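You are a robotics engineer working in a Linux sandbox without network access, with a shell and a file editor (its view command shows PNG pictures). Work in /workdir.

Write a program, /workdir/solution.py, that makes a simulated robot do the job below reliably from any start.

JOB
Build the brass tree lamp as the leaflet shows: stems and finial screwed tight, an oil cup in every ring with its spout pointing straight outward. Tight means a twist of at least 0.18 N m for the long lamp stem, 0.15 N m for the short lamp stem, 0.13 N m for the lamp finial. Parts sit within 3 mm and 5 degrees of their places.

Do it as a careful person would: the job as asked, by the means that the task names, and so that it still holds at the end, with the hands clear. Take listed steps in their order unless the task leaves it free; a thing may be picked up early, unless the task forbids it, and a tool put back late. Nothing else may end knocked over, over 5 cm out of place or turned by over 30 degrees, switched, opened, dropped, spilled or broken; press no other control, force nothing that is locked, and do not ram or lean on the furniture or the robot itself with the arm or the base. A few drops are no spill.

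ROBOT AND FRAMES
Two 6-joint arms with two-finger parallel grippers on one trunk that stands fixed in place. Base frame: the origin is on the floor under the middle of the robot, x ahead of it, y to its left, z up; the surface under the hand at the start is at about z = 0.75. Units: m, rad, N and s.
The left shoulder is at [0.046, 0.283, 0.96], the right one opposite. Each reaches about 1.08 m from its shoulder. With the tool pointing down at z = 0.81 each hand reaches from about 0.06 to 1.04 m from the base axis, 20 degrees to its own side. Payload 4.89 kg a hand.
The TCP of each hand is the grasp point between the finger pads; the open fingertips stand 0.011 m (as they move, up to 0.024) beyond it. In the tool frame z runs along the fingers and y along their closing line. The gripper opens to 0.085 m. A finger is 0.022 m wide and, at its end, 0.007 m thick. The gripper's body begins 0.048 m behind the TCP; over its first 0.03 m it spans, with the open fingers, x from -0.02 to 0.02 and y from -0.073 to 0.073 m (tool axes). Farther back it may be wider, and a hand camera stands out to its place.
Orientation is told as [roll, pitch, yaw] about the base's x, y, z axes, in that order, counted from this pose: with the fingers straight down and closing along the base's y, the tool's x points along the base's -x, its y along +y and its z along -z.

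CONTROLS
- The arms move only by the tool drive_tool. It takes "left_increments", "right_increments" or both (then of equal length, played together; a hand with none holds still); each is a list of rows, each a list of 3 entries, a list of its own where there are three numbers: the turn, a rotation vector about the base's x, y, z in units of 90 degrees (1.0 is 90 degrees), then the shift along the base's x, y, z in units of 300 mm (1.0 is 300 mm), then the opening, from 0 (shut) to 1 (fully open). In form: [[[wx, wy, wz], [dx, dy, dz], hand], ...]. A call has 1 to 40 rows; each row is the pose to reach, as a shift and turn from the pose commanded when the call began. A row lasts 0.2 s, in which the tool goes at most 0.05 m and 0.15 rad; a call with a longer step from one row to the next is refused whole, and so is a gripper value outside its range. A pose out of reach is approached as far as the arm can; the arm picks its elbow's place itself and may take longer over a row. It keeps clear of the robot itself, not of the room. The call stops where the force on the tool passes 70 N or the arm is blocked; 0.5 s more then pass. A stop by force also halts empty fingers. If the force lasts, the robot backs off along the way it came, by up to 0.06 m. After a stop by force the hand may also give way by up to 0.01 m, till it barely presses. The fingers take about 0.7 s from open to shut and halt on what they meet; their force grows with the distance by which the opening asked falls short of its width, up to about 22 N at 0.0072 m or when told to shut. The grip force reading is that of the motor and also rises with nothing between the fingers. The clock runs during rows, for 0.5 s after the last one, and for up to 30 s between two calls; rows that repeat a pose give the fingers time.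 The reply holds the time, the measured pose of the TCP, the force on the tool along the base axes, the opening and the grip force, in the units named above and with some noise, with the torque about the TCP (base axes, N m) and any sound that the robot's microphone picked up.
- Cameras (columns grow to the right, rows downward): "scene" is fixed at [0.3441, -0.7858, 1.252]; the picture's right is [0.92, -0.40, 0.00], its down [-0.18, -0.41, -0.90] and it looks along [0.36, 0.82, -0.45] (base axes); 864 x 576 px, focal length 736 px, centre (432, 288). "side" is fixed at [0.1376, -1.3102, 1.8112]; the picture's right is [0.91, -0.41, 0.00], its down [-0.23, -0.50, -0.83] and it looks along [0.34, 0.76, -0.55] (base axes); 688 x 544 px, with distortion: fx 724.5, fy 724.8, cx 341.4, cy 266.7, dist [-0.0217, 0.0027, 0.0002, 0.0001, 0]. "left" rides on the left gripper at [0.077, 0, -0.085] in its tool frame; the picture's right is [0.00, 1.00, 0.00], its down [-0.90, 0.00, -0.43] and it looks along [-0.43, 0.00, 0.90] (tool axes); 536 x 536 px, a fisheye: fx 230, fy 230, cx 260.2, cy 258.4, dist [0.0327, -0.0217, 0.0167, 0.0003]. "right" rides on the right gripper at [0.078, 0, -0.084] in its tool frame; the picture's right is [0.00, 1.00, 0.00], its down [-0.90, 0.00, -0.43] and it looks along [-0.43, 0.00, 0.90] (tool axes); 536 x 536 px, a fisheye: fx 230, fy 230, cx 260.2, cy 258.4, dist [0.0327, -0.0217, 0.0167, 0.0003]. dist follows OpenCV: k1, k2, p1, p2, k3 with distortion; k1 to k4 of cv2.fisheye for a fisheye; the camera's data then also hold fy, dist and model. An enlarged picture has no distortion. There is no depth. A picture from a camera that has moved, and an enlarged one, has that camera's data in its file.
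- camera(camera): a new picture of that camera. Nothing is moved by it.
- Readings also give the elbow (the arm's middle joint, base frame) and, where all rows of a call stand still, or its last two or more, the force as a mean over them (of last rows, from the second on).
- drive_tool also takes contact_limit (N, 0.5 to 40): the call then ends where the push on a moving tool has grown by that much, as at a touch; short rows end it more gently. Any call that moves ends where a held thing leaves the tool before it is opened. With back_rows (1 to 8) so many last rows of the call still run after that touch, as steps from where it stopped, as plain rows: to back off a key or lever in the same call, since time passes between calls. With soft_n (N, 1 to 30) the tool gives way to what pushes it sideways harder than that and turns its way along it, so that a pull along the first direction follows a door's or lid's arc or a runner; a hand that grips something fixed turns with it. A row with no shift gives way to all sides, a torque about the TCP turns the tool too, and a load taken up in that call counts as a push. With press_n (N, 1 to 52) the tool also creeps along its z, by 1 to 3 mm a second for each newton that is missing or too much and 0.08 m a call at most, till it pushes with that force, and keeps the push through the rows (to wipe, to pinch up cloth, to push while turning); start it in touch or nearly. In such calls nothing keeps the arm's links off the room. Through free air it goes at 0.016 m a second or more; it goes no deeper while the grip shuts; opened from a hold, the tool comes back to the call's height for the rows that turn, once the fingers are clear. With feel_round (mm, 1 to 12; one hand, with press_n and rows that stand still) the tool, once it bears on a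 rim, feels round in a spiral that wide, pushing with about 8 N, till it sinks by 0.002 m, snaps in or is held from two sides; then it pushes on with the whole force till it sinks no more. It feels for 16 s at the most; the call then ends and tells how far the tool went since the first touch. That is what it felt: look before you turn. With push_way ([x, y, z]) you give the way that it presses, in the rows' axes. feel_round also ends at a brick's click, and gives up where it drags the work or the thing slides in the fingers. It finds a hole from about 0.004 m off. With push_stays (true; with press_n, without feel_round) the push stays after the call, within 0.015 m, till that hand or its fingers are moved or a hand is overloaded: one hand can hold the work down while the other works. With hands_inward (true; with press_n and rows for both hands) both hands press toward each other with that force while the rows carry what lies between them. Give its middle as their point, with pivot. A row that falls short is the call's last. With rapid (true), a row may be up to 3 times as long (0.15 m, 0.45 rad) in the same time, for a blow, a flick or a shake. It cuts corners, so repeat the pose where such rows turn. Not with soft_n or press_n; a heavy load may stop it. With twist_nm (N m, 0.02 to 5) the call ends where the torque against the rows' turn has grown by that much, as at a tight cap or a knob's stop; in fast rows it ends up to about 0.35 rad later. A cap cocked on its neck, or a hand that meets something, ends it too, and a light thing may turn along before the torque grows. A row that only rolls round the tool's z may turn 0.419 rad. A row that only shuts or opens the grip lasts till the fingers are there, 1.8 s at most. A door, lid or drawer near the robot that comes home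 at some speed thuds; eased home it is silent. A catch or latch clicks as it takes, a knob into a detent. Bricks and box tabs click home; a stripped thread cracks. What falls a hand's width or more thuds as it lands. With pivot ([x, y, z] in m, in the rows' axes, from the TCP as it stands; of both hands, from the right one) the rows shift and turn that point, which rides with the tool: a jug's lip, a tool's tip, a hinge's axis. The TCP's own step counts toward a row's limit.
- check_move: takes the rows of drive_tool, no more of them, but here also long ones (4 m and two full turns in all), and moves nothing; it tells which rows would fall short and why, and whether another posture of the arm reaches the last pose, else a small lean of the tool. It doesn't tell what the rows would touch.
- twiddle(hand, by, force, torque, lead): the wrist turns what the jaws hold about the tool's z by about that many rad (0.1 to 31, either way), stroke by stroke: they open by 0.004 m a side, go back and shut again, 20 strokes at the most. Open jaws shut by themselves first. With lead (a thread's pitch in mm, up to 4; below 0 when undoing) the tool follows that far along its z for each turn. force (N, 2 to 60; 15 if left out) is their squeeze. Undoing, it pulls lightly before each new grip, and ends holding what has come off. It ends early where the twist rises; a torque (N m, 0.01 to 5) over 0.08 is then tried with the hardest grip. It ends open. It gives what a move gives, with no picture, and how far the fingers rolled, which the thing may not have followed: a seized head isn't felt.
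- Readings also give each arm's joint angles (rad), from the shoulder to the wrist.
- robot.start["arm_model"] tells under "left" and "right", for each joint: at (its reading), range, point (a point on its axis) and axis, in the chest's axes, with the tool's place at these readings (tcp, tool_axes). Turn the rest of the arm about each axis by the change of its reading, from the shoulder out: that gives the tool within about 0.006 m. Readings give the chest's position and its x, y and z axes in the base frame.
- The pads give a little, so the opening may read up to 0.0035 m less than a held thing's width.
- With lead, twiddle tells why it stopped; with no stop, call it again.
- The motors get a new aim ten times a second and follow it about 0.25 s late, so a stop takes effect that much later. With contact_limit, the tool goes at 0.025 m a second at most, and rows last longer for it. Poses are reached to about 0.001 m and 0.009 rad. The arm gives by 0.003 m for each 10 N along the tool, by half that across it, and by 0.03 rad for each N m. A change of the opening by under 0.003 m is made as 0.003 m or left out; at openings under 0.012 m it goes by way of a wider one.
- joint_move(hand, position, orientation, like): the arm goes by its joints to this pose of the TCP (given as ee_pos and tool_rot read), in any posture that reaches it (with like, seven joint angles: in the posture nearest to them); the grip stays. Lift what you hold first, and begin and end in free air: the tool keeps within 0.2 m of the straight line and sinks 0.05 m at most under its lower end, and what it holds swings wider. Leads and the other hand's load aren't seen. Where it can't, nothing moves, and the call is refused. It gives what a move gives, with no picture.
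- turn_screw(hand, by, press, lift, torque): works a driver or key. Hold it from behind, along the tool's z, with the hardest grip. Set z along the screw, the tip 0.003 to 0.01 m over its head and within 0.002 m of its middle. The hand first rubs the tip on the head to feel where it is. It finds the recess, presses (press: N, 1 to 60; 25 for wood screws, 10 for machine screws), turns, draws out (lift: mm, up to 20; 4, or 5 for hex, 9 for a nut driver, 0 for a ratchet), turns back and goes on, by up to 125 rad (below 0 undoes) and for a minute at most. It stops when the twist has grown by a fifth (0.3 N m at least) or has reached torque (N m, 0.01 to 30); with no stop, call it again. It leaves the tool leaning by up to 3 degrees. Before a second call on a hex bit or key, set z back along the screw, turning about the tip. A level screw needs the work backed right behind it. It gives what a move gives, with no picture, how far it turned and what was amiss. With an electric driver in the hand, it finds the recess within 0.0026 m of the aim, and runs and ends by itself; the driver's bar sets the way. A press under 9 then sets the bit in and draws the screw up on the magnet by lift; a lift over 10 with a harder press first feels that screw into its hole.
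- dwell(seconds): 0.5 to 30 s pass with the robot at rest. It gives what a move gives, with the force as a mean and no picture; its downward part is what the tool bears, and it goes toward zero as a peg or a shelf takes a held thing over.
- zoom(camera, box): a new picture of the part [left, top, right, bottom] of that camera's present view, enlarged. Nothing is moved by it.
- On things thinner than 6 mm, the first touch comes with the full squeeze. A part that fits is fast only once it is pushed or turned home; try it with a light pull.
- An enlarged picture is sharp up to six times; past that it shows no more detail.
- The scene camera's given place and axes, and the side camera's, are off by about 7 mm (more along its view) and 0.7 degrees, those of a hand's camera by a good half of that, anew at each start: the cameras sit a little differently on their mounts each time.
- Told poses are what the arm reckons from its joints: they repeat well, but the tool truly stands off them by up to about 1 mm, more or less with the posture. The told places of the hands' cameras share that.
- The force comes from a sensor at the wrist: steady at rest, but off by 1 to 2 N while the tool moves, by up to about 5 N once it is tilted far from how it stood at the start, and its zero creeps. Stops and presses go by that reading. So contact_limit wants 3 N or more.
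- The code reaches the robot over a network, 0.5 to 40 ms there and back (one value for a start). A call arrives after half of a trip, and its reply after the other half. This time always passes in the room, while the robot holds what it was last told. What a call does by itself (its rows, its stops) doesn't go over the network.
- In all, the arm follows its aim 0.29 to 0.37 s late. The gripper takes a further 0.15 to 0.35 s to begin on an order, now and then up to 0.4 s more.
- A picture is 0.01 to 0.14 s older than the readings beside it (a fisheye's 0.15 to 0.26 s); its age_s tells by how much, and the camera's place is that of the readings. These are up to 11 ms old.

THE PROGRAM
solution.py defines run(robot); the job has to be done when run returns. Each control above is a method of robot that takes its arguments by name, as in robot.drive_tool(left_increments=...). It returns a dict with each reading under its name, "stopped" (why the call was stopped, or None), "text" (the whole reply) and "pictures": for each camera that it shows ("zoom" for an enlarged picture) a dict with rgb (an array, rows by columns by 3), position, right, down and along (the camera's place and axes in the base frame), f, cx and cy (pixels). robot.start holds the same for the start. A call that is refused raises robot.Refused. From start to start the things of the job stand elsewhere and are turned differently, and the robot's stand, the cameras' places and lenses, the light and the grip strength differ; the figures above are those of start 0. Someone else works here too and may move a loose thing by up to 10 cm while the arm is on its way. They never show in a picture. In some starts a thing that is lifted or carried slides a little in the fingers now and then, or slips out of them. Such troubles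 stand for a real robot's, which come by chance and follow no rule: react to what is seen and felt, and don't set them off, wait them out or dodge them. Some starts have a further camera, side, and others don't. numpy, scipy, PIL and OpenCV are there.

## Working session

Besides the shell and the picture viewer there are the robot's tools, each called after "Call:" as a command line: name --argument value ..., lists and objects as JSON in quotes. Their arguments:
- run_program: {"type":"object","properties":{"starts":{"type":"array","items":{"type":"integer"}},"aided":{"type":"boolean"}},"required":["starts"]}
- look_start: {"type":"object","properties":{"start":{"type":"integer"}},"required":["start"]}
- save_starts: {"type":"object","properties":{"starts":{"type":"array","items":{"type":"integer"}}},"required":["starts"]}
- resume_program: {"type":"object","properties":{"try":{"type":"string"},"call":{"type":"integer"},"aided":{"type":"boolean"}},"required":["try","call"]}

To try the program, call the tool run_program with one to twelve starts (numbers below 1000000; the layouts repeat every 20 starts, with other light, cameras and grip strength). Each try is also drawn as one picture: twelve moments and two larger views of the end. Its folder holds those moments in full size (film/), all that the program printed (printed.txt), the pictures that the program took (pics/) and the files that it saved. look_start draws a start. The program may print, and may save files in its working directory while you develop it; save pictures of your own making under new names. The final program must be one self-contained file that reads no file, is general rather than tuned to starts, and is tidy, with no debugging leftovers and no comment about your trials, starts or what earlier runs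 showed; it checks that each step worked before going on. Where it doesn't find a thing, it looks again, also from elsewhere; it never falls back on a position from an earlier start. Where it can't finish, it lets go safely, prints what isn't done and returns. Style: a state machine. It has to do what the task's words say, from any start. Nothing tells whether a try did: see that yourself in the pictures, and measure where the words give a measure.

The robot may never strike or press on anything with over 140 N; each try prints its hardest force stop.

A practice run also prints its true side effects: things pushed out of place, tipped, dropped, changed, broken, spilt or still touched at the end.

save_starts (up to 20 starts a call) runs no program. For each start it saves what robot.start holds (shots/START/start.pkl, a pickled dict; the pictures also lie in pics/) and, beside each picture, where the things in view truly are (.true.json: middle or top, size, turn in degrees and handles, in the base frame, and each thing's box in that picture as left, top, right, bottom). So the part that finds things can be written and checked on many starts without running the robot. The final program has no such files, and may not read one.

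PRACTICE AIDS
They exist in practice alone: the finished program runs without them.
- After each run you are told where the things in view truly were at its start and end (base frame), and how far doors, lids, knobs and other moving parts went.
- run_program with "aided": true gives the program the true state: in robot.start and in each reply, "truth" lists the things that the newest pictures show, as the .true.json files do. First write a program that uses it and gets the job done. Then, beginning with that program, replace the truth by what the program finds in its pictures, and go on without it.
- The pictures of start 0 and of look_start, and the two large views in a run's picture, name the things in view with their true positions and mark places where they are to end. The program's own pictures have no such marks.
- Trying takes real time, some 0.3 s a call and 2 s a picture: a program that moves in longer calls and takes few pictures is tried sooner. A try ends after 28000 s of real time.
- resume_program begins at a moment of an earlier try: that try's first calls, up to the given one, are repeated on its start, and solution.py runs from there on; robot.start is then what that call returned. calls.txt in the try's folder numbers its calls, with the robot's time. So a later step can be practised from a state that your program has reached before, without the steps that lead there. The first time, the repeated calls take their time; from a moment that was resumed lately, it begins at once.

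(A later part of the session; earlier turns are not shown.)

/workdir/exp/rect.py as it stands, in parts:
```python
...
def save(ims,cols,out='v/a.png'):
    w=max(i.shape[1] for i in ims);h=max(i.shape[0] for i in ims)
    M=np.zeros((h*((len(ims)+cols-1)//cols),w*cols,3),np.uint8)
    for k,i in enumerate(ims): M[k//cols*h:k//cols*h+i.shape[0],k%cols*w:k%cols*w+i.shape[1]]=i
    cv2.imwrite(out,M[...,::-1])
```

Call:
run_program --starts '[10010,10024,10049,10072,10093,10114,10135,10156,10178,10199,10200,10227]'

```text
start 10010: the program ran to its end; ended at 1838 s after 509 calls; force stops 0; side effects: none; picture: runs/050_start10010/film.png
truly, at the start (base frame, m): lamp foot middle [0.77, 0.05, 0.81], turned -90.0 degrees; oil cup middle [0.675, -0.109, 0.772], turned -90.0 degrees; oil cup middle [0.675, -0.184, 0.772], turned -90.0 degrees; oil cup middle [0.675, -0.259, 0.772], turned -90.0 degrees; large lamp tier middle [0.75, 0.355, 0.767], turned 0.0 degrees; oil cup middle [0.749, -0.109, 0.772], turned -90.0 degrees; oil cup middle [0.749, -0.184, 0.772], turned -90.0 degrees; medium lamp tier middle [0.91, 0.215, 0.767], turned -70.0 degrees; oil cup middle [0.675, -0.334, 0.772], turned -90.0 degrees; oil cup middle [0.749, -0.259, 0.772], turned -90.0 degrees; oil cup middle [0.749, -0.334, 0.772], turned -90.0 degrees; oil cup middle [0.823, -0.109, 0.772], turned -90.0 degrees; small lamp tier middle [0.941, 0.398, 0.767], turned -75.0 degrees; oil cup middle [0.823, -0.184, 0.772], turned -90.0 degrees; oil cup middle [0.823, -0.259, 0.772], turned -90.0 degrees; oil cup middle [0.823, -0.334, 0.772], turned -90.0 degrees
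truly, at the end (base frame, m): lamp foot middle [0.77, 0.05, 0.81], turned -90.0 degrees; oil cup middle [0.724, 0.13, 0.85], turned 120.0 degrees; oil cup middle [0.817, -0.03, 0.85], turned -60.0 degrees; oil cup middle [0.72, 0.002, 0.936], turned -137.0 degrees; large lamp tier middle [0.771, 0.05, 0.842], turned -30.0 degrees; oil cup middle [0.863, 0.049, 0.85], turned 0.0 degrees; oil cup middle [0.678, 0.05, 0.85], turned 179.0 degrees; medium lamp tier middle [0.77, 0.049, 0.928], turned -92.0 degrees; oil cup middle [0.744, 0.006, 1.004], turned -121.0 degrees; oil cup middle [0.82, 0.096, 0.936], turned 43.0 degrees; oil cup middle [0.82, 0.049, 1.004], turned -1.0 degrees; oil cup middle [0.817, 0.13, 0.85], turned 60.0 degrees; small lamp tier middle [0.781, 0.049, 0.996], turned -91.0 degrees; oil cup middle [0.725, -0.03, 0.85], turned -121.0 degrees; oil cup middle [0.724, 0.098, 0.936], turned 133.0 degrees; oil cup middle [0.745, 0.093, 1.004], turned 120.0 degrees
The lamp is built.

start 10024: the program ran to its end; ended at 1841 s after 529 calls; force stops 0; side effects: none; picture: runs/050_start10024/film.png
truly, at the start (base frame, m): lamp foot middle [0.769, -0.071, 0.81], turned 90.0 degrees; oil cup middle [0.625, -0.209, 0.772], turned -90.0 degrees; oil cup middle [0.625, -0.284, 0.772], turned -90.0 degrees; oil cup middle [0.625, -0.359, 0.772], turned -90.0 degrees; large lamp tier middle [0.7, 0.255, 0.767], turned 0.0 degrees; oil cup middle [0.699, -0.209, 0.772], turned -90.0 degrees; oil cup middle [0.699, -0.284, 0.772], turned -90.0 degrees; medium lamp tier middle [0.86, 0.115, 0.767], turned -70.0 degrees; oil cup middle [0.625, -0.434, 0.772], turned -90.0 degrees; oil cup middle [0.699, -0.359, 0.772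], turned -90.0 degrees; oil cup middle [0.699, -0.434, 0.772], turned -90.0 degrees; oil cup middle [0.773, -0.209, 0.772], turned -90.0 degrees; small lamp tier middle [0.891, 0.298, 0.767], turned -75.0 degrees; oil cup middle [0.773, -0.284, 0.772], turned -90.0 degrees; oil cup middle [0.773, -0.359, 0.772], turned -90.0 degrees; oil cup middle [0.773, -0.434, 0.772], turned -90.0 degrees
truly, at the end (base frame, m): lamp foot middle [0.77, -0.071, 0.81], turned 90.0 degrees; oil cup middle [0.724, 0.009, 0.85], turned 120.0 degrees; oil cup middle [0.817, -0.151, 0.85], turned -60.0 degrees; oil cup middle [0.721, -0.12, 0.936], turned -136.0 degrees; large lamp tier middle [0.77, -0.071, 0.842], turned -30.0 degrees; oil cup middle [0.817, 0.008, 0.85], turned 60.0 degrees; oil cup middle [0.725, -0.151, 0.85], turned -120.0 degrees; medium lamp tier middle [0.77, -0.071, 0.928], turned -90.0 degrees; oil cup middle [0.746, -0.115, 1.004], turned -120.0 degrees; oil cup middle [0.722, -0.023, 0.936], turned 135.0 degrees; oil cup middle [0.744, -0.028, 1.004], turned 121.0 degrees; oil cup middle [0.863, -0.071, 0.85], turned 0.0 degrees; small lamp tier middle [0.782, -0.071, 0.996], turned -90.0 degrees; oil cup middle [0.678, -0.072, 0.85], turned -180.0 degrees; oil cup middle [0.818, -0.023, 0.936], turned 45.0 degrees; oil cup middle [0.82, -0.071, 1.004], turned 0.0 degrees
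The lamp is built.

start 10049: the program ran to its end; ended at 1773 s after 514 calls; force stops 0; side effects: none; picture: runs/050_start10049/film.png
truly, at the start (base frame, m): lamp foot middle [0.69, 0.169, 0.81], turned -90.0 degrees; oil cup middle [0.625, -0.009, 0.772], turned -90.0 degrees; oil cup middle [0.625, -0.084, 0.772], turned -90.0 degrees; oil cup middle [0.625, -0.159, 0.772], turned -90.0 degrees; large lamp tier middle [0.7, 0.455, 0.767], turned 0.0 degrees; oil cup middle [0.699, -0.009, 0.772], turned -90.0 degrees; oil cup middle [0.699, -0.084, 0.772], turned -90.0 degrees; medium lamp tier middle [0.86, 0.315, 0.767], turned -70.0 degrees; oil cup middle [0.625, -0.234, 0.772], turned -90.0 degrees; oil cup middle [0.699, -0.159, 0.772], turned -90.0 degrees; oil cup middle [0.699, -0.234, 0.772], turned -90.0 degrees; oil cup middle [0.773, -0.009, 0.772], turned -90.0 degrees; small lamp tier middle [0.891, 0.498, 0.767], turned -75.0 degrees; oil cup middle [0.773, -0.084, 0.772], turned -90.0 degrees; oil cup middle [0.773, -0.159, 0.772], turned -90.0 degrees; oil cup middle [0.773, -0.234, 0.772], turned -90.0 degrees
truly, at the end (base frame, m): lamp foot middle [0.69, 0.169, 0.81], turned -90.0 degrees; oil cup middle [0.737, 0.249, 0.85], turned 60.0 degrees; oil cup middle [0.644, 0.091, 0.85], turned -120.0 degrees; oil cup middle [0.642, 0.217, 0.936], turned 135.0 degrees; large lamp tier middle [0.69, 0.17, 0.842], turned -30.0 degrees; oil cup middle [0.783, 0.169, 0.85], turned -1.0 degrees; oil cup middle [0.598, 0.17, 0.85], turned 180.0 degrees; medium lamp tier middle [0.69, 0.17, 0.928], turned -90.0 degrees; oil cup middle [0.74, 0.169, 1.004], turned -2.0 degrees; oil cup middle [0.738, 0.218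, 0.936], turned 45.0 degrees; oil cup middle [0.738, 0.121, 0.936], turned -46.0 degrees; oil cup middle [0.645, 0.249, 0.85], turned 119.0 degrees; small lamp tier middle [0.702, 0.17, 0.996], turned -91.0 degrees; oil cup middle [0.736, 0.09, 0.85], turned -60.0 degrees; oil cup middle [0.642, 0.122, 0.936], turned -136.0 degrees; oil cup middle [0.666, 0.214, 1.004], turned 119.0 degrees
approach: the long lamp stem is not where it was
lift: the right hand was stopped: stopped in row 6 (right hand): the held thing left the tool; the commanded pose is now the measured one
The lamp is built.

start 10072: the program ran to its end; ended at 1624 s after 465 calls; force stops 0; side effects: none; picture: runs/050_start10072/film.png
truly, at the start (base frame, m): lamp foot middle [0.67, 0.05, 0.81], turned -90.0 degrees; oil cup middle [0.575, -0.109, 0.772], turned -90.0 degrees; oil cup middle [0.575, -0.184, 0.772], turned -90.0 degrees; oil cup middle [0.575, -0.259, 0.772], turned -90.0 degrees; large lamp tier middle [0.65, 0.355, 0.767], turned 0.0 degrees; oil cup middle [0.649, -0.109, 0.772], turned -90.0 degrees; oil cup middle [0.649, -0.184, 0.772], turned -90.0 degrees; medium lamp tier middle [0.81, 0.215, 0.767], turned -70.0 degrees; oil cup middle [0.575, -0.334, 0.772], turned -90.0 degrees; oil cup middle [0.649, -0.259, 0.772], turned -90.0 degrees; oil cup middle [0.649, -0.334, 0.772], turned -90.0 degrees; oil cup middle [0.723, -0.109, 0.772], turned -90.0 degrees; small lamp tier middle [0.841, 0.398, 0.767], turned -75.0 degrees; oil cup middle [0.723, -0.184, 0.772], turned -90.0 degrees; oil cup middle [0.723, -0.259, 0.772], turned -90.0 degrees; oil cup middle [0.723, -0.334, 0.772], turned -90.0 degrees
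truly, at the end (base frame, m): lamp foot middle [0.669, 0.05, 0.81], turned -90.0 degrees; oil cup middle [0.623, 0.128, 0.85], turned 120.0 degrees; oil cup middle [0.715, -0.031, 0.85], turned -60.0 degrees; oil cup middle [0.621, 0.0, 0.936], turned -135.0 degrees; large lamp tier middle [0.669, 0.049, 0.842], turned -30.0 degrees; oil cup middle [0.761, 0.049, 0.85], turned 0.0 degrees; oil cup middle [0.577, 0.049, 0.85], turned 180.0 degrees; medium lamp tier middle [0.669, 0.049, 0.928], turned -90.0 degrees; oil cup middle [0.644, 0.093, 1.004], turned 119.0 degrees; oil cup middle [0.718, 0.098, 0.936], turned 45.0 degrees; oil cup middle [0.717, 0.001, 0.936], turned -45.0 degrees; oil cup middle [0.715, 0.128, 0.85], turned 60.0 degrees; small lamp tier middle [0.681, 0.049, 0.996], turned -91.0 degrees; oil cup middle [0.623, -0.031, 0.85], turned -120.0 degrees; oil cup middle [0.621, 0.098, 0.936], turned 135.0 degrees; oil cup middle [0.72, 0.047, 1.004], turned -1.0 degrees
The lamp is built.

start 10093: the program ran to its end; ended at 1836 s after 536 calls; force stops 0; side effects: none; picture: runs/050_start10093/film.png
truly, at the start (base frame, m): lamp foot middle [0.72, 0.035, 0.81], turned -165.0 degrees; oil cup middle [0.575, -0.109, 0.772], turned -90.0 degrees; oil cup middle [0.575, -0.184, 0.772], turned -90.0 degrees; oil cup middle [0.575, -0.259, 0.772], turned -90.0 degrees; large lamp tier middle [0.65, 0.355, 0.767], turned 0.0 degrees; oil cup middle [0.649, -0.109, 0.772], turned -90.0 degrees; oil cup middle [0.649, -0.184, 0.772], turned -90.0 degrees; medium lamp tier middle [0.81, 0.215, 0.767], turned -70.0 degrees; oil cup middle [0.575, -0.334, 0.772], turned -90.0 degrees; oil cup middle [0.649, -0.259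, 0.772], turned -90.0 degrees; oil cup middle [0.649, -0.334, 0.772], turned -90.0 degrees; oil cup middle [0.723, -0.109, 0.772], turned -90.0 degrees; small lamp tier middle [0.841, 0.398, 0.767], turned -75.0 degrees; oil cup middle [0.723, -0.184, 0.772], turned -90.0 degrees; oil cup middle [0.723, -0.259, 0.772], turned -90.0 degrees; oil cup middle [0.723, -0.334, 0.772], turned -90.0 degrees
truly, at the end (base frame, m): lamp foot middle [0.721, 0.034, 0.81], turned -166.0 degrees; oil cup middle [0.677, 0.115, 0.85], turned 119.0 degrees; oil cup middle [0.765, -0.047, 0.85], turned -61.0 degrees; oil cup middle [0.671, -0.014, 0.936], turned -136.0 degrees; large lamp tier middle [0.721, 0.033, 0.842], turned -31.0 degrees; oil cup middle [0.768, 0.112, 0.85], turned 59.0 degrees; oil cup middle [0.674, -0.046, 0.85], turned -121.0 degrees; medium lamp tier middle [0.721, 0.034, 0.928], turned -91.0 degrees; oil cup middle [0.695, -0.011, 1.004], turned -120.0 degrees; oil cup middle [0.673, 0.083, 0.936], turned 134.0 degrees; oil cup middle [0.771, 0.033, 1.004], turned 0.0 degrees; oil cup middle [0.813, 0.031, 0.85], turned -1.0 degrees; small lamp tier middle [0.733, 0.033, 0.996], turned -91.0 degrees; oil cup middle [0.629, 0.035, 0.85], turned 179.0 degrees; oil cup middle [0.77, 0.081, 0.936], turned 44.0 degrees; oil cup middle [0.769, -0.016, 0.936], turned -46.0 degrees
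lift: the left hand was stopped: stopped in row 7 (left hand): the held thing left the tool; the commanded pose is now the measured one
The lamp is built.

start 10114: the program ran to its end; ended at 1742 s after 504 calls; force stops 0; side effects: none; picture: runs/050_start10114/film.png
truly, at the start (base frame, m): lamp foot middle [0.67, 0.0, 0.81], turned -90.0 degrees; oil cup middle [0.575, -0.159, 0.772], turned -90.0 degrees; oil cup middle [0.575, -0.234, 0.772], turned -90.0 degrees; oil cup middle [0.575, -0.309, 0.772], turned -90.0 degrees; large lamp tier middle [0.65, 0.305, 0.767], turned 0.0 degrees; oil cup middle [0.649, -0.159, 0.772], turned -90.0 degrees; oil cup middle [0.649, -0.234, 0.772], turned -90.0 degrees; medium lamp tier middle [0.81, 0.165, 0.767], turned -70.0 degrees; oil cup middle [0.575, -0.384, 0.772], turned -90.0 degrees; oil cup middle [0.649, -0.309, 0.772], turned -90.0 degrees; oil cup middle [0.649, -0.384, 0.772], turned -90.0 degrees; oil cup middle [0.723, -0.159, 0.772], turned -90.0 degrees; small lamp tier middle [0.841, 0.348, 0.767], turned -75.0 degrees; oil cup middle [0.723, -0.234, 0.772], turned -90.0 degrees; oil cup middle [0.723, -0.309, 0.772], turned -90.0 degrees; oil cup middle [0.723, -0.384, 0.772], turned -90.0 degrees
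truly, at the end (base frame, m): lamp foot middle [0.67, 0.0, 0.81], turned -90.0 degrees; oil cup middle [0.624, 0.081, 0.85], turned 119.0 degrees; oil cup middle [0.714, -0.079, 0.85], turned -61.0 degrees; oil cup middle [0.62, -0.048, 0.936], turned -136.0 degrees; large lamp tier middle [0.669, 0.001, 0.842], turned -31.0 degrees; oil cup middle [0.761, 0.0, 0.85], turned -1.0 degrees; oil cup middle [0.577, 0.002, 0.85], turned 179.0 degrees; medium lamp tier middle [0.67, 0.0, 0.928], turned -91.0 degrees; oil cup middle [0.644, 0.045, 1.004], turned 120.0 degrees; oil cup middle [0.72, 0.048, 0.936], turned 44.0 degrees; oil cup middle [0.718, -0.05, 0.936], turned -47.0 degrees; oil cup middle [0.716, 0.08, 0.85], turned 59.0 degrees; small lamp tier middle [0.681, 0.001, 0.996], turned -90.0 degrees; oil cup middle [0.622, -0.078, 0.85], turned -121.0 degrees; oil cup middle [0.624, 0.049, 0.936], turned 134.0 degrees; oil cup middle [0.72, 0.0, 1.004], turned -1.0 degrees
lift: the right hand was stopped: stopped in row 5 (right hand): the held thing left the tool; the commanded pose is now the measured one
The lamp is built.

start 10135: the program ran to its end; ended at 1755 s after 505 calls; force stops 0; side effects: none; picture: runs/050_start10135/film.png
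truly, at the start (base frame, m): lamp foot middle [0.67, 0.05, 0.81], turned -90.0 degrees; oil cup middle [0.575, -0.109, 0.772], turned -90.0 degrees; oil cup middle [0.575, -0.184, 0.772], turned -90.0 degrees; oil cup middle [0.575, -0.259, 0.772], turned -90.0 degrees; large lamp tier middle [0.65, 0.355, 0.767], turned 0.0 degrees; oil cup middle [0.649, -0.109, 0.772], turned -90.0 degrees; oil cup middle [0.649, -0.184, 0.772], turned -90.0 degrees; medium lamp tier middle [0.81, 0.215, 0.767], turned -70.0 degrees; oil cup middle [0.575, -0.334, 0.772], turned -90.0 degrees; oil cup middle [0.649, -0.259, 0.772], turned -90.0 degrees; oil cup middle [0.649, -0.334, 0.772], turned -90.0 degrees; oil cup middle [0.723, -0.109, 0.772], turned -90.0 degrees; small lamp tier middle [0.841, 0.398, 0.767], turned -75.0 degrees; oil cup middle [0.723, -0.184, 0.772], turned -90.0 degrees; oil cup middle [0.723, -0.259, 0.772], turned -90.0 degrees; oil cup middle [0.723, -0.334, 0.772], turned -90.0 degrees
truly, at the end (base frame, m): lamp foot middle [0.67, 0.05, 0.81], turned -91.0 degrees; oil cup middle [0.716, -0.03, 0.85], turned -60.0 degrees; oil cup middle [0.625, 0.13, 0.85], turned 119.0 degrees; oil cup middle [0.622, 0.002, 0.936], turned -135.0 degrees; large lamp tier middle [0.67, 0.05, 0.842], turned 90.0 degrees; oil cup middle [0.578, 0.05, 0.85], turned 179.0 degrees; oil cup middle [0.762, 0.049, 0.85], turned -1.0 degrees; medium lamp tier middle [0.67, 0.05, 0.928], turned -90.0 degrees; oil cup middle [0.696, 0.094, 1.004], turned 60.0 degrees; oil cup middle [0.717, 0.099, 0.936], turned 45.0 degrees; oil cup middle [0.719, 0.001, 0.936], turned -45.0 degrees; oil cup middle [0.624, -0.03, 0.85], turned -121.0 degrees; small lamp tier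 middle [0.676, 0.04, 0.996], turned -150.0 degrees; oil cup middle [0.716, 0.13, 0.85], turned 60.0 degrees; oil cup middle [0.622, 0.098, 0.936], turned 135.0 degrees; oil cup middle [0.696, 0.007, 1.004], turned -60.0 degrees
carry: the left hand was stopped: stopped in row 15 (left hand): the held thing left the tool; the commanded pose is now the measured one
grasp: the fingers did not close on the small lamp tier
approach: the small lamp tier is not where it was
The lamp is built.

start 10156: the program ran to its end; ended at 1803 s after 524 calls; force stops 0; side effects: none; picture: runs/050_start10156/film.png
truly, at the start (base frame, m): lamp foot middle [0.62, 0.1, 0.81], turned -90.0 degrees; oil cup middle [0.525, -0.059, 0.772], turned -90.0 degrees; oil cup middle [0.525, -0.134, 0.772], turned -90.0 degrees; oil cup middle [0.525, -0.209, 0.772], turned -90.0 degrees; large lamp tier middle [0.6, 0.405, 0.767], turned 0.0 degrees; oil cup middle [0.599, -0.059, 0.772], turned -90.0 degrees; oil cup middle [0.599, -0.134, 0.772], turned -90.0 degrees; medium lamp tier middle [0.76, 0.265, 0.767], turned -70.0 degrees; oil cup middle [0.525, -0.284, 0.772], turned -90.0 degrees; oil cup middle [0.599, -0.209, 0.772], turned -90.0 degrees; oil cup middle [0.599, -0.284, 0.772], turned -90.0 degrees; oil cup middle [0.673, -0.059, 0.772], turned -90.0 degrees; small lamp tier middle [0.791, 0.448, 0.767], turned -75.0 degrees; oil cup middle [0.673, -0.134, 0.772], turned -90.0 degrees; oil cup middle [0.673, -0.209, 0.772], turned -90.0 degrees; oil cup middle [0.673, -0.284, 0.772], turned -90.0 degrees
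truly, at the end (base frame, m): lamp foot middle [0.62, 0.1, 0.81], turned -90.0 degrees; oil cup middle [0.575, 0.179, 0.85], turned 120.0 degrees; oil cup middle [0.667, 0.02, 0.85], turned -60.0 degrees; oil cup middle [0.573, 0.051, 0.936], turned -134.0 degrees; large lamp tier middle [0.621, 0.099, 0.842], turned -30.0 degrees; oil cup middle [0.712, 0.099, 0.85], turned 0.0 degrees; oil cup middle [0.53, 0.099, 0.85], turned -180.0 degrees; medium lamp tier middle [0.62, 0.1, 0.928], turned -90.0 degrees; oil cup middle [0.595, 0.143, 1.004], turned 119.0 degrees; oil cup middle [0.669, 0.148, 0.936], turned 45.0 degrees; oil cup middle [0.669, 0.051, 0.936], turned -45.0 degrees; oil cup middle [0.666, 0.18, 0.85], turned 60.0 degrees; small lamp tier middle [0.632, 0.099, 0.996], turned -91.0 degrees; oil cup middle [0.575, 0.019, 0.85], turned -120.0 degrees; oil cup middle [0.573, 0.148, 0.936], turned 135.0 degrees; oil cup middle [0.671, 0.098, 1.004], turned -1.0 degrees
lift: the left hand was stopped: stopped in row 5 (left hand): the held thing left the tool; the commanded pose is now the measured one
The lamp is built.

start 10178: the program ran to its end; ended at 1615 s after 467 calls; force stops 0; side effects: none; picture: runs/050_start10178/film.png
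truly, at the start (base frame, m): lamp foot middle [0.71, -0.019, 0.81], turned -80.0 degrees; oil cup middle [0.625, -0.159, 0.772], turned -90.0 degrees; oil cup middle [0.625, -0.234, 0.772], turned -90.0 degrees; oil cup middle [0.625, -0.309, 0.772], turned -90.0 degrees; large lamp tier middle [0.7, 0.306, 0.767], turned -1.0 degrees; oil cup middle [0.699, -0.159, 0.772], turned -90.0 degrees; oil cup middle [0.699, -0.234, 0.772], turned -90.0 degrees; medium lamp tier middle [0.86, 0.165, 0.767], turned -70.0 degrees; oil cup middle [0.625, -0.384, 0.772], turned -90.0 degrees; oil cup middle [0.699, -0.309, 0.772], turned -90.0 degrees; oil cup middle [0.699, -0.384, 0.772], turned -90.0 degrees; oil cup middle [0.773, -0.159, 0.772], turned -90.0 degrees; small lamp tier middle [0.891, 0.348, 0.767], turned -75.0 degrees; oil cup middle [0.773, -0.234, 0.772], turned -90.0 degrees; oil cup middle [0.773, -0.309, 0.772], turned -90.0 degrees; oil cup middle [0.773, -0.384, 0.772], turned -90.0 degrees
truly, at the end (base frame, m): lamp foot middle [0.71, -0.019, 0.81], turned -80.0 degrees; oil cup middle [0.665, 0.061, 0.85], turned 119.0 degrees; oil cup middle [0.756, -0.099, 0.85], turned -60.0 degrees; oil cup middle [0.662, -0.067, 0.936], turned -136.0 degrees; large lamp tier middle [0.711, -0.019, 0.842], turned -30.0 degrees; oil cup middle [0.803, -0.02, 0.85], turned 0.0 degrees; oil cup middle [0.618, -0.018, 0.85], turned 180.0 degrees; medium lamp tier middle [0.71, -0.019, 0.928], turned -90.0 degrees; oil cup middle [0.685, 0.026, 1.004], turned 118.0 degrees; oil cup middle [0.759, 0.028, 0.936], turned 44.0 degrees; oil cup middle [0.758, -0.068, 0.936], turned -45.0 degrees; oil cup middle [0.757, 0.061, 0.85], turned 60.0 degrees; small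 lamp tier middle [0.721, -0.019, 0.996], turned -92.0 degrees; oil cup middle [0.664, -0.099, 0.85], turned -120.0 degrees; oil cup middle [0.662, 0.029, 0.936], turned 134.0 degrees; oil cup middle [0.76, -0.021, 1.004], turned -1.0 degrees
lift: the right hand was stopped: stopped in row 6 (right hand): the held thing left the tool; the commanded pose is now the measured one
The lamp is built.

start 10199: the program ran to its end; ended at 1693 s after 485 calls; force stops 0; side effects: none; picture: runs/050_start10199/film.png
truly, at the start (base frame, m): lamp foot middle [0.62, 0.1, 0.81], turned -90.0 degrees; oil cup middle [0.525, -0.059, 0.772], turned -90.0 degrees; oil cup middle [0.525, -0.134, 0.772], turned -90.0 degrees; oil cup middle [0.525, -0.209, 0.772], turned -90.0 degrees; large lamp tier middle [0.6, 0.405, 0.767], turned 0.0 degrees; oil cup middle [0.599, -0.059, 0.772], turned -90.0 degrees; oil cup middle [0.599, -0.134, 0.772], turned -90.0 degrees; medium lamp tier middle [0.76, 0.265, 0.767], turned -70.0 degrees; oil cup middle [0.525, -0.284, 0.772], turned -90.0 degrees; oil cup middle [0.599, -0.209, 0.772], turned -90.0 degrees; oil cup middle [0.599, -0.284, 0.772], turned -90.0 degrees; oil cup middle [0.673, -0.059, 0.772], turned -90.0 degrees; small lamp tier middle [0.791, 0.448, 0.767], turned -75.0 degrees; oil cup middle [0.673, -0.134, 0.772], turned -90.0 degrees; oil cup middle [0.673, -0.209, 0.772], turned -90.0 degrees; oil cup middle [0.673, -0.284, 0.772], turned -90.0 degrees
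truly, at the end (base frame, m): lamp foot middle [0.62, 0.1, 0.81], turned -90.0 degrees; oil cup middle [0.574, 0.179, 0.85], turned 120.0 degrees; oil cup middle [0.666, 0.021, 0.85], turned -60.0 degrees; oil cup middle [0.572, 0.147, 0.936], turned 136.0 degrees; large lamp tier middle [0.62, 0.1, 0.842], turned -30.0 degrees; oil cup middle [0.712, 0.101, 0.85], turned 0.0 degrees; oil cup middle [0.528, 0.1, 0.85], turned -180.0 degrees; medium lamp tier middle [0.62, 0.1, 0.928], turned -89.0 degrees; oil cup middle [0.594, 0.144, 1.004], turned 120.0 degrees; oil cup middle [0.668, 0.149, 0.936], turned 45.0 degrees; oil cup middle [0.67, 0.052, 0.936], turned -44.0 degrees; oil cup middle [0.666, 0.18, 0.85], turned 61.0 degrees; small lamp tier middle [0.631, 0.1, 0.996], turned -90.0 degrees; oil cup middle [0.575, 0.021, 0.85], turned -120.0 degrees; oil cup middle [0.573, 0.051, 0.936], turned -134.0 degrees; oil cup middle [0.67, 0.1, 1.004], turned 0.0 degrees
grasp: the fingers did not close on the oil cup
approach: the oil cup is not where it was
The lamp is built.

start 10200: the program ran to its end; ended at 1832 s after 530 calls; force stops 0; side effects: none; picture: runs/050_start10200/film.png
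truly, at the start (base frame, m): lamp foot middle [0.67, 0.05, 0.81], turned -90.0 degrees; oil cup middle [0.575, -0.109, 0.772], turned -90.0 degrees; oil cup middle [0.575, -0.184, 0.772], turned -90.0 degrees; oil cup middle [0.575, -0.259, 0.772], turned -90.0 degrees; large lamp tier middle [0.65, 0.355, 0.767], turned 0.0 degrees; oil cup middle [0.649, -0.109, 0.772], turned -90.0 degrees; oil cup middle [0.649, -0.184, 0.772], turned -90.0 degrees; medium lamp tier middle [0.81, 0.215, 0.767], turned -70.0 degrees; oil cup middle [0.575, -0.334, 0.772], turned -90.0 degrees; oil cup middle [0.649, -0.259, 0.772], turned -90.0 degrees; oil cup middle [0.649, -0.334, 0.772], turned -90.0 degrees; oil cup middle [0.723, -0.109, 0.772], turned -90.0 degrees; small lamp tier middle [0.841, 0.398, 0.767], turned -75.0 degrees; oil cup middle [0.723, -0.184, 0.772], turned -90.0 degrees; oil cup middle [0.723, -0.259, 0.772], turned -90.0 degrees; oil cup middle [0.723, -0.334, 0.772], turned -90.0 degrees
truly, at the end (base frame, m): lamp foot middle [0.67, 0.05, 0.81], turned -90.0 degrees; oil cup middle [0.626, 0.13, 0.85], turned 120.0 degrees; oil cup middle [0.717, -0.03, 0.85], turned -60.0 degrees; oil cup middle [0.621, 0.003, 0.936], turned -137.0 degrees; large lamp tier middle [0.671, 0.05, 0.842], turned -30.0 degrees; oil cup middle [0.763, 0.05, 0.85], turned 0.0 degrees; oil cup middle [0.579, 0.05, 0.85], turned -180.0 degrees; medium lamp tier middle [0.671, 0.05, 0.928], turned -92.0 degrees; oil cup middle [0.645, 0.094, 1.004], turned 121.0 degrees; oil cup middle [0.721, 0.096, 0.936], turned 43.0 degrees; oil cup middle [0.717, 0.0, 0.936], turned -47.0 degrees; oil cup middle [0.717, 0.13, 0.85], turned 60.0 degrees; small lamp tier middle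 [0.682, 0.05, 0.996], turned -89.0 degrees; oil cup middle [0.625, -0.029, 0.85], turned -120.0 degrees; oil cup middle [0.625, 0.1, 0.936], turned 133.0 degrees; oil cup middle [0.721, 0.051, 1.004], turned 1.0 degrees
approach: the oil cup is not where it was
check: the medium lamp tier does not sit as it should
check: the medium lamp tier does not sit as it should
The lamp is built.

start 10227: the program ran to its end; ended at 1618 s after 490 calls; force stops 0; side effects: none; picture: runs/050_start10227/film.png
truly, at the start (base frame, m): lamp foot middle [0.67, 0.0, 0.81], turned -90.0 degrees; oil cup middle [0.575, -0.159, 0.772], turned -90.0 degrees; oil cup middle [0.575, -0.234, 0.772], turned -90.0 degrees; oil cup middle [0.575, -0.309, 0.772], turned -90.0 degrees; large lamp tier middle [0.65, 0.305, 0.767], turned 0.0 degrees; oil cup middle [0.649, -0.159, 0.772], turned -90.0 degrees; oil cup middle [0.649, -0.234, 0.772], turned -90.0 degrees; medium lamp tier middle [0.81, 0.165, 0.767], turned -70.0 degrees; oil cup middle [0.575, -0.384, 0.772], turned -90.0 degrees; oil cup middle [0.649, -0.309, 0.772], turned -90.0 degrees; oil cup middle [0.649, -0.384, 0.772], turned -90.0 degrees; oil cup middle [0.723, -0.159, 0.772], turned -90.0 degrees; small lamp tier middle [0.841, 0.348, 0.767], turned -75.0 degrees; oil cup middle [0.723, -0.234, 0.772], turned -90.0 degrees; oil cup middle [0.723, -0.309, 0.772], turned -90.0 degrees; oil cup middle [0.723, -0.384, 0.772], turned -90.0 degrees
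truly, at the end (base frame, m): lamp foot middle [0.67, 0.0, 0.81], turned -90.0 degrees; oil cup middle [0.626, 0.081, 0.85], turned 119.0 degrees; oil cup middle [0.715, -0.08, 0.85], turned -61.0 degrees; oil cup middle [0.621, -0.046, 0.936], turned -137.0 degrees; large lamp tier middle [0.67, 0.0, 0.842], turned -31.0 degrees; oil cup middle [0.762, -0.001, 0.85], turned -1.0 degrees; oil cup middle [0.578, 0.001, 0.85], turned 179.0 degrees; medium lamp tier middle [0.67, 0.0, 0.928], turned -92.0 degrees; oil cup middle [0.647, 0.045, 1.004], turned 118.0 degrees; oil cup middle [0.72, 0.047, 0.936], turned 43.0 degrees; oil cup middle [0.718, -0.05, 0.936], turned -47.0 degrees; oil cup middle [0.718, 0.079, 0.85], turned 59.0 degrees; small lamp tier middle [0.682, -0.001, 0.996], turned -92.0 degrees; oil cup middle [0.623, -0.08, 0.85], turned -121.0 degrees; oil cup middle [0.624, 0.05, 0.936], turned 134.0 degrees; oil cup middle [0.721, -0.001, 1.004], turned -2.0 degrees
The lamp is built.
```

```bash
cd /workdir; grep -n "turn" src/15_parts.py src/00_head.py | head -20; sed -n 1,12p src/00_head.py; ls runs/050_start10135/film start0/pics; ls v | grep -i leaf; cat start0/pics/000_scene.json | head -c 1500
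```

```text
src/15_parts.py:11:Rest.__doc__ = 'A way to lie on the table: the pose, the height of the widest section, the turn that repeats it.'
src/15_parts.py:19:    return Pose(R, (*-(R @ shape.middle)[:2], -(shape.vertices @ R[2]).min()))
src/15_parts.py:36:    """A hub with arms that end in rings; the first arm lies along x. turn is its angle in the leaflet."""
src/15_parts.py:39:    def __init__(self, name, arms, reach, bore, waist, turn):
src/15_parts.py:40:        self.name, self.arms, self.reach, self.turn = name, arms, reach * MM, turn * DEG
src/15_parts.py:52:        return upright(self.reach * heading(ring * self.period) + RING_FLOOR * Z, ring * self.period)
src/15_parts.py:61:    def __init__(self, name, bore, stud, pitch, turns, twist, band, profile):
src/15_parts.py:62:        self.name, self.pitch, self.turns, self.twist = name, pitch, turns, twist
src/15_parts.py:114:    return Shape([loft @ rot(X * math.pi / 2).T], spacing=3 * MM)
src/00_head.py:31:    return Rotation.from_rotvec(vector).as_matrix()
src/00_head.py:35:    return Rotation.from_matrix(matrix).as_rotvec()
src/00_head.py:39:    return v / (np.linalg.norm(v, axis=-1, keepdims=True) + 1e-15)
src/00_head.py:43:    return (angle + period / 2) % period - period / 2
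src/00_head.py:47:    return np.array([math.cos(angle), math.sin(angle), 0.0])
src/00_head.py:51:    return math.atan2(v[1], v[0])
src/00_head.py:55:    return math.atan2(np.linalg.norm(np.cross(a, b)), a @ b)
src/00_head.py:60:    return rot(unit(np.cross(a, b)) * angle_between(a, b))
src/00_head.py:70:        return Pose(self.R @ other.R, self.R @ other.p + self.p)
src/00_head.py:73:        return np.asarray(points) @ self.R.T + self.p
src/00_head.py:76:        return Pose(self.R.T, -self.R.T @ self.p)
"""Builds the brass tree lamp in the leaflet's order.

The parts are found by fitting their known shapes to the hand cameras' pictures.
run() steps through a state machine; each state checks its own result.
"""
import collections
import contextlib
import copy
import functools
import itertools
import math

runs/050_start10135/film:
00_0s.png
01_42s.png
02_76s.png
03_129s.png
04_239s.png
05_352s.png
06_512s.png
07_710s.png
08_1022s.png
09_1386s.png
10_1557s.png
11_1755s.png

start0/pics:
000_left.json
000_left.png
000_right.json
000_right.png
000_scene.json
000_scene.png
000_side.json
000_side.png
{"position": [0.3441, -0.7858, 1.252], "right": [0.9165, -0.4, 0.0], "down": [-0.1784, -0.4086, -0.8951], "along": [0.3581, 0.8204, -0.4459], "f": 736.5, "cx": 432.0, "cy": 288.0, "age_s": 0.08}
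```

View /workdir/runs/050_start10135/film.png

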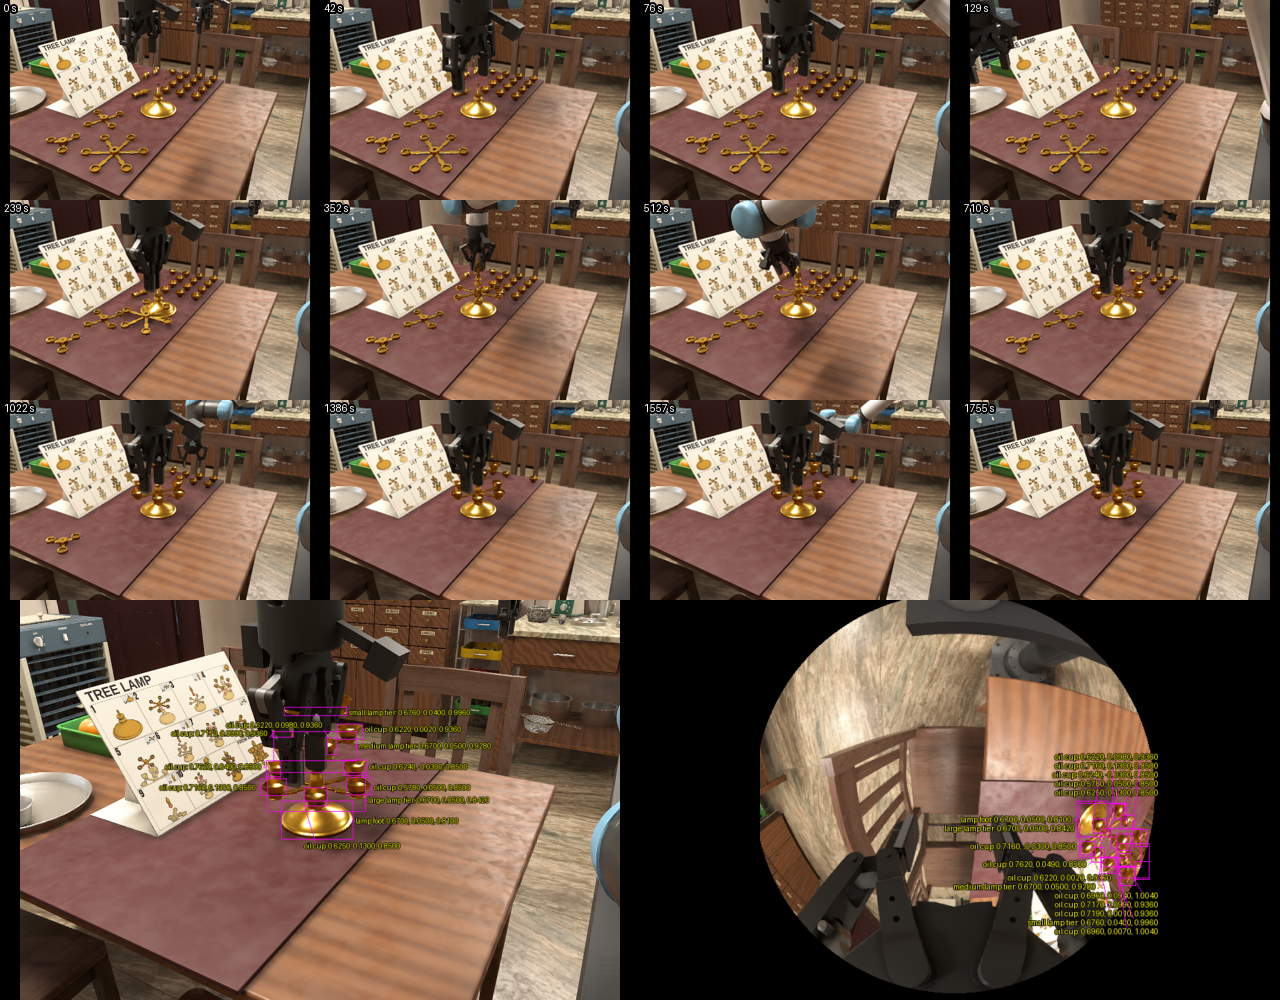

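View /workdir/start0/pics/000_scene.png

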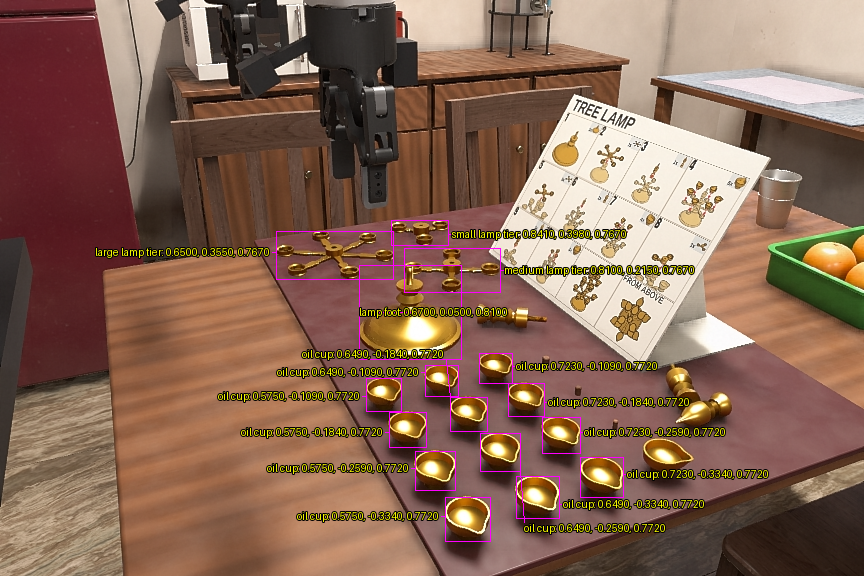

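```bash
cd /workdir && cmp solution.py /tmp/clean_050.py && cmp solution.py runs/050_start10010/solution.py && echo same; ls runs/050_start10010 | head; ls runs/050_start10010/pics | tail -12; python - <<'E'
import glob, numpy as np
from PIL import Image, ImageDraw
runs = sorted(glob.glob('/workdir/runs/050_start*'))
for name, back in (('top', 1), ('side', 3)):
    sheet = Image.new('RGB', (4 * 440, 3 * 440))
    for i, r in enumerate(runs):
        f = sorted(glob.glob(r + '/pics/*.png'))[-back]
        im = Image.open(f).convert('RGB'); im.thumbnail((440, 440))
        ImageDraw.Draw(im).text((4, 4), r[-5:] + ' ' + f.split('/')[-1], fill=(255, 255, 0))
        sheet.paste(im, (i % 4 * 440, i // 4 * 440))
    sheet.save(f'/workdir/v/final050_{name}.png')
E
```

```text
same
calls.txt
film
film.png
pics
printed.txt
solution.py
548_zoom.json
548_zoom.png
551_zoom.json
551_zoom.png
553_zoom.json
553_zoom.png
556_zoom.json
556_zoom.png
558_zoom.json
558_zoom.png
561_zoom.json
561_zoom.png
```

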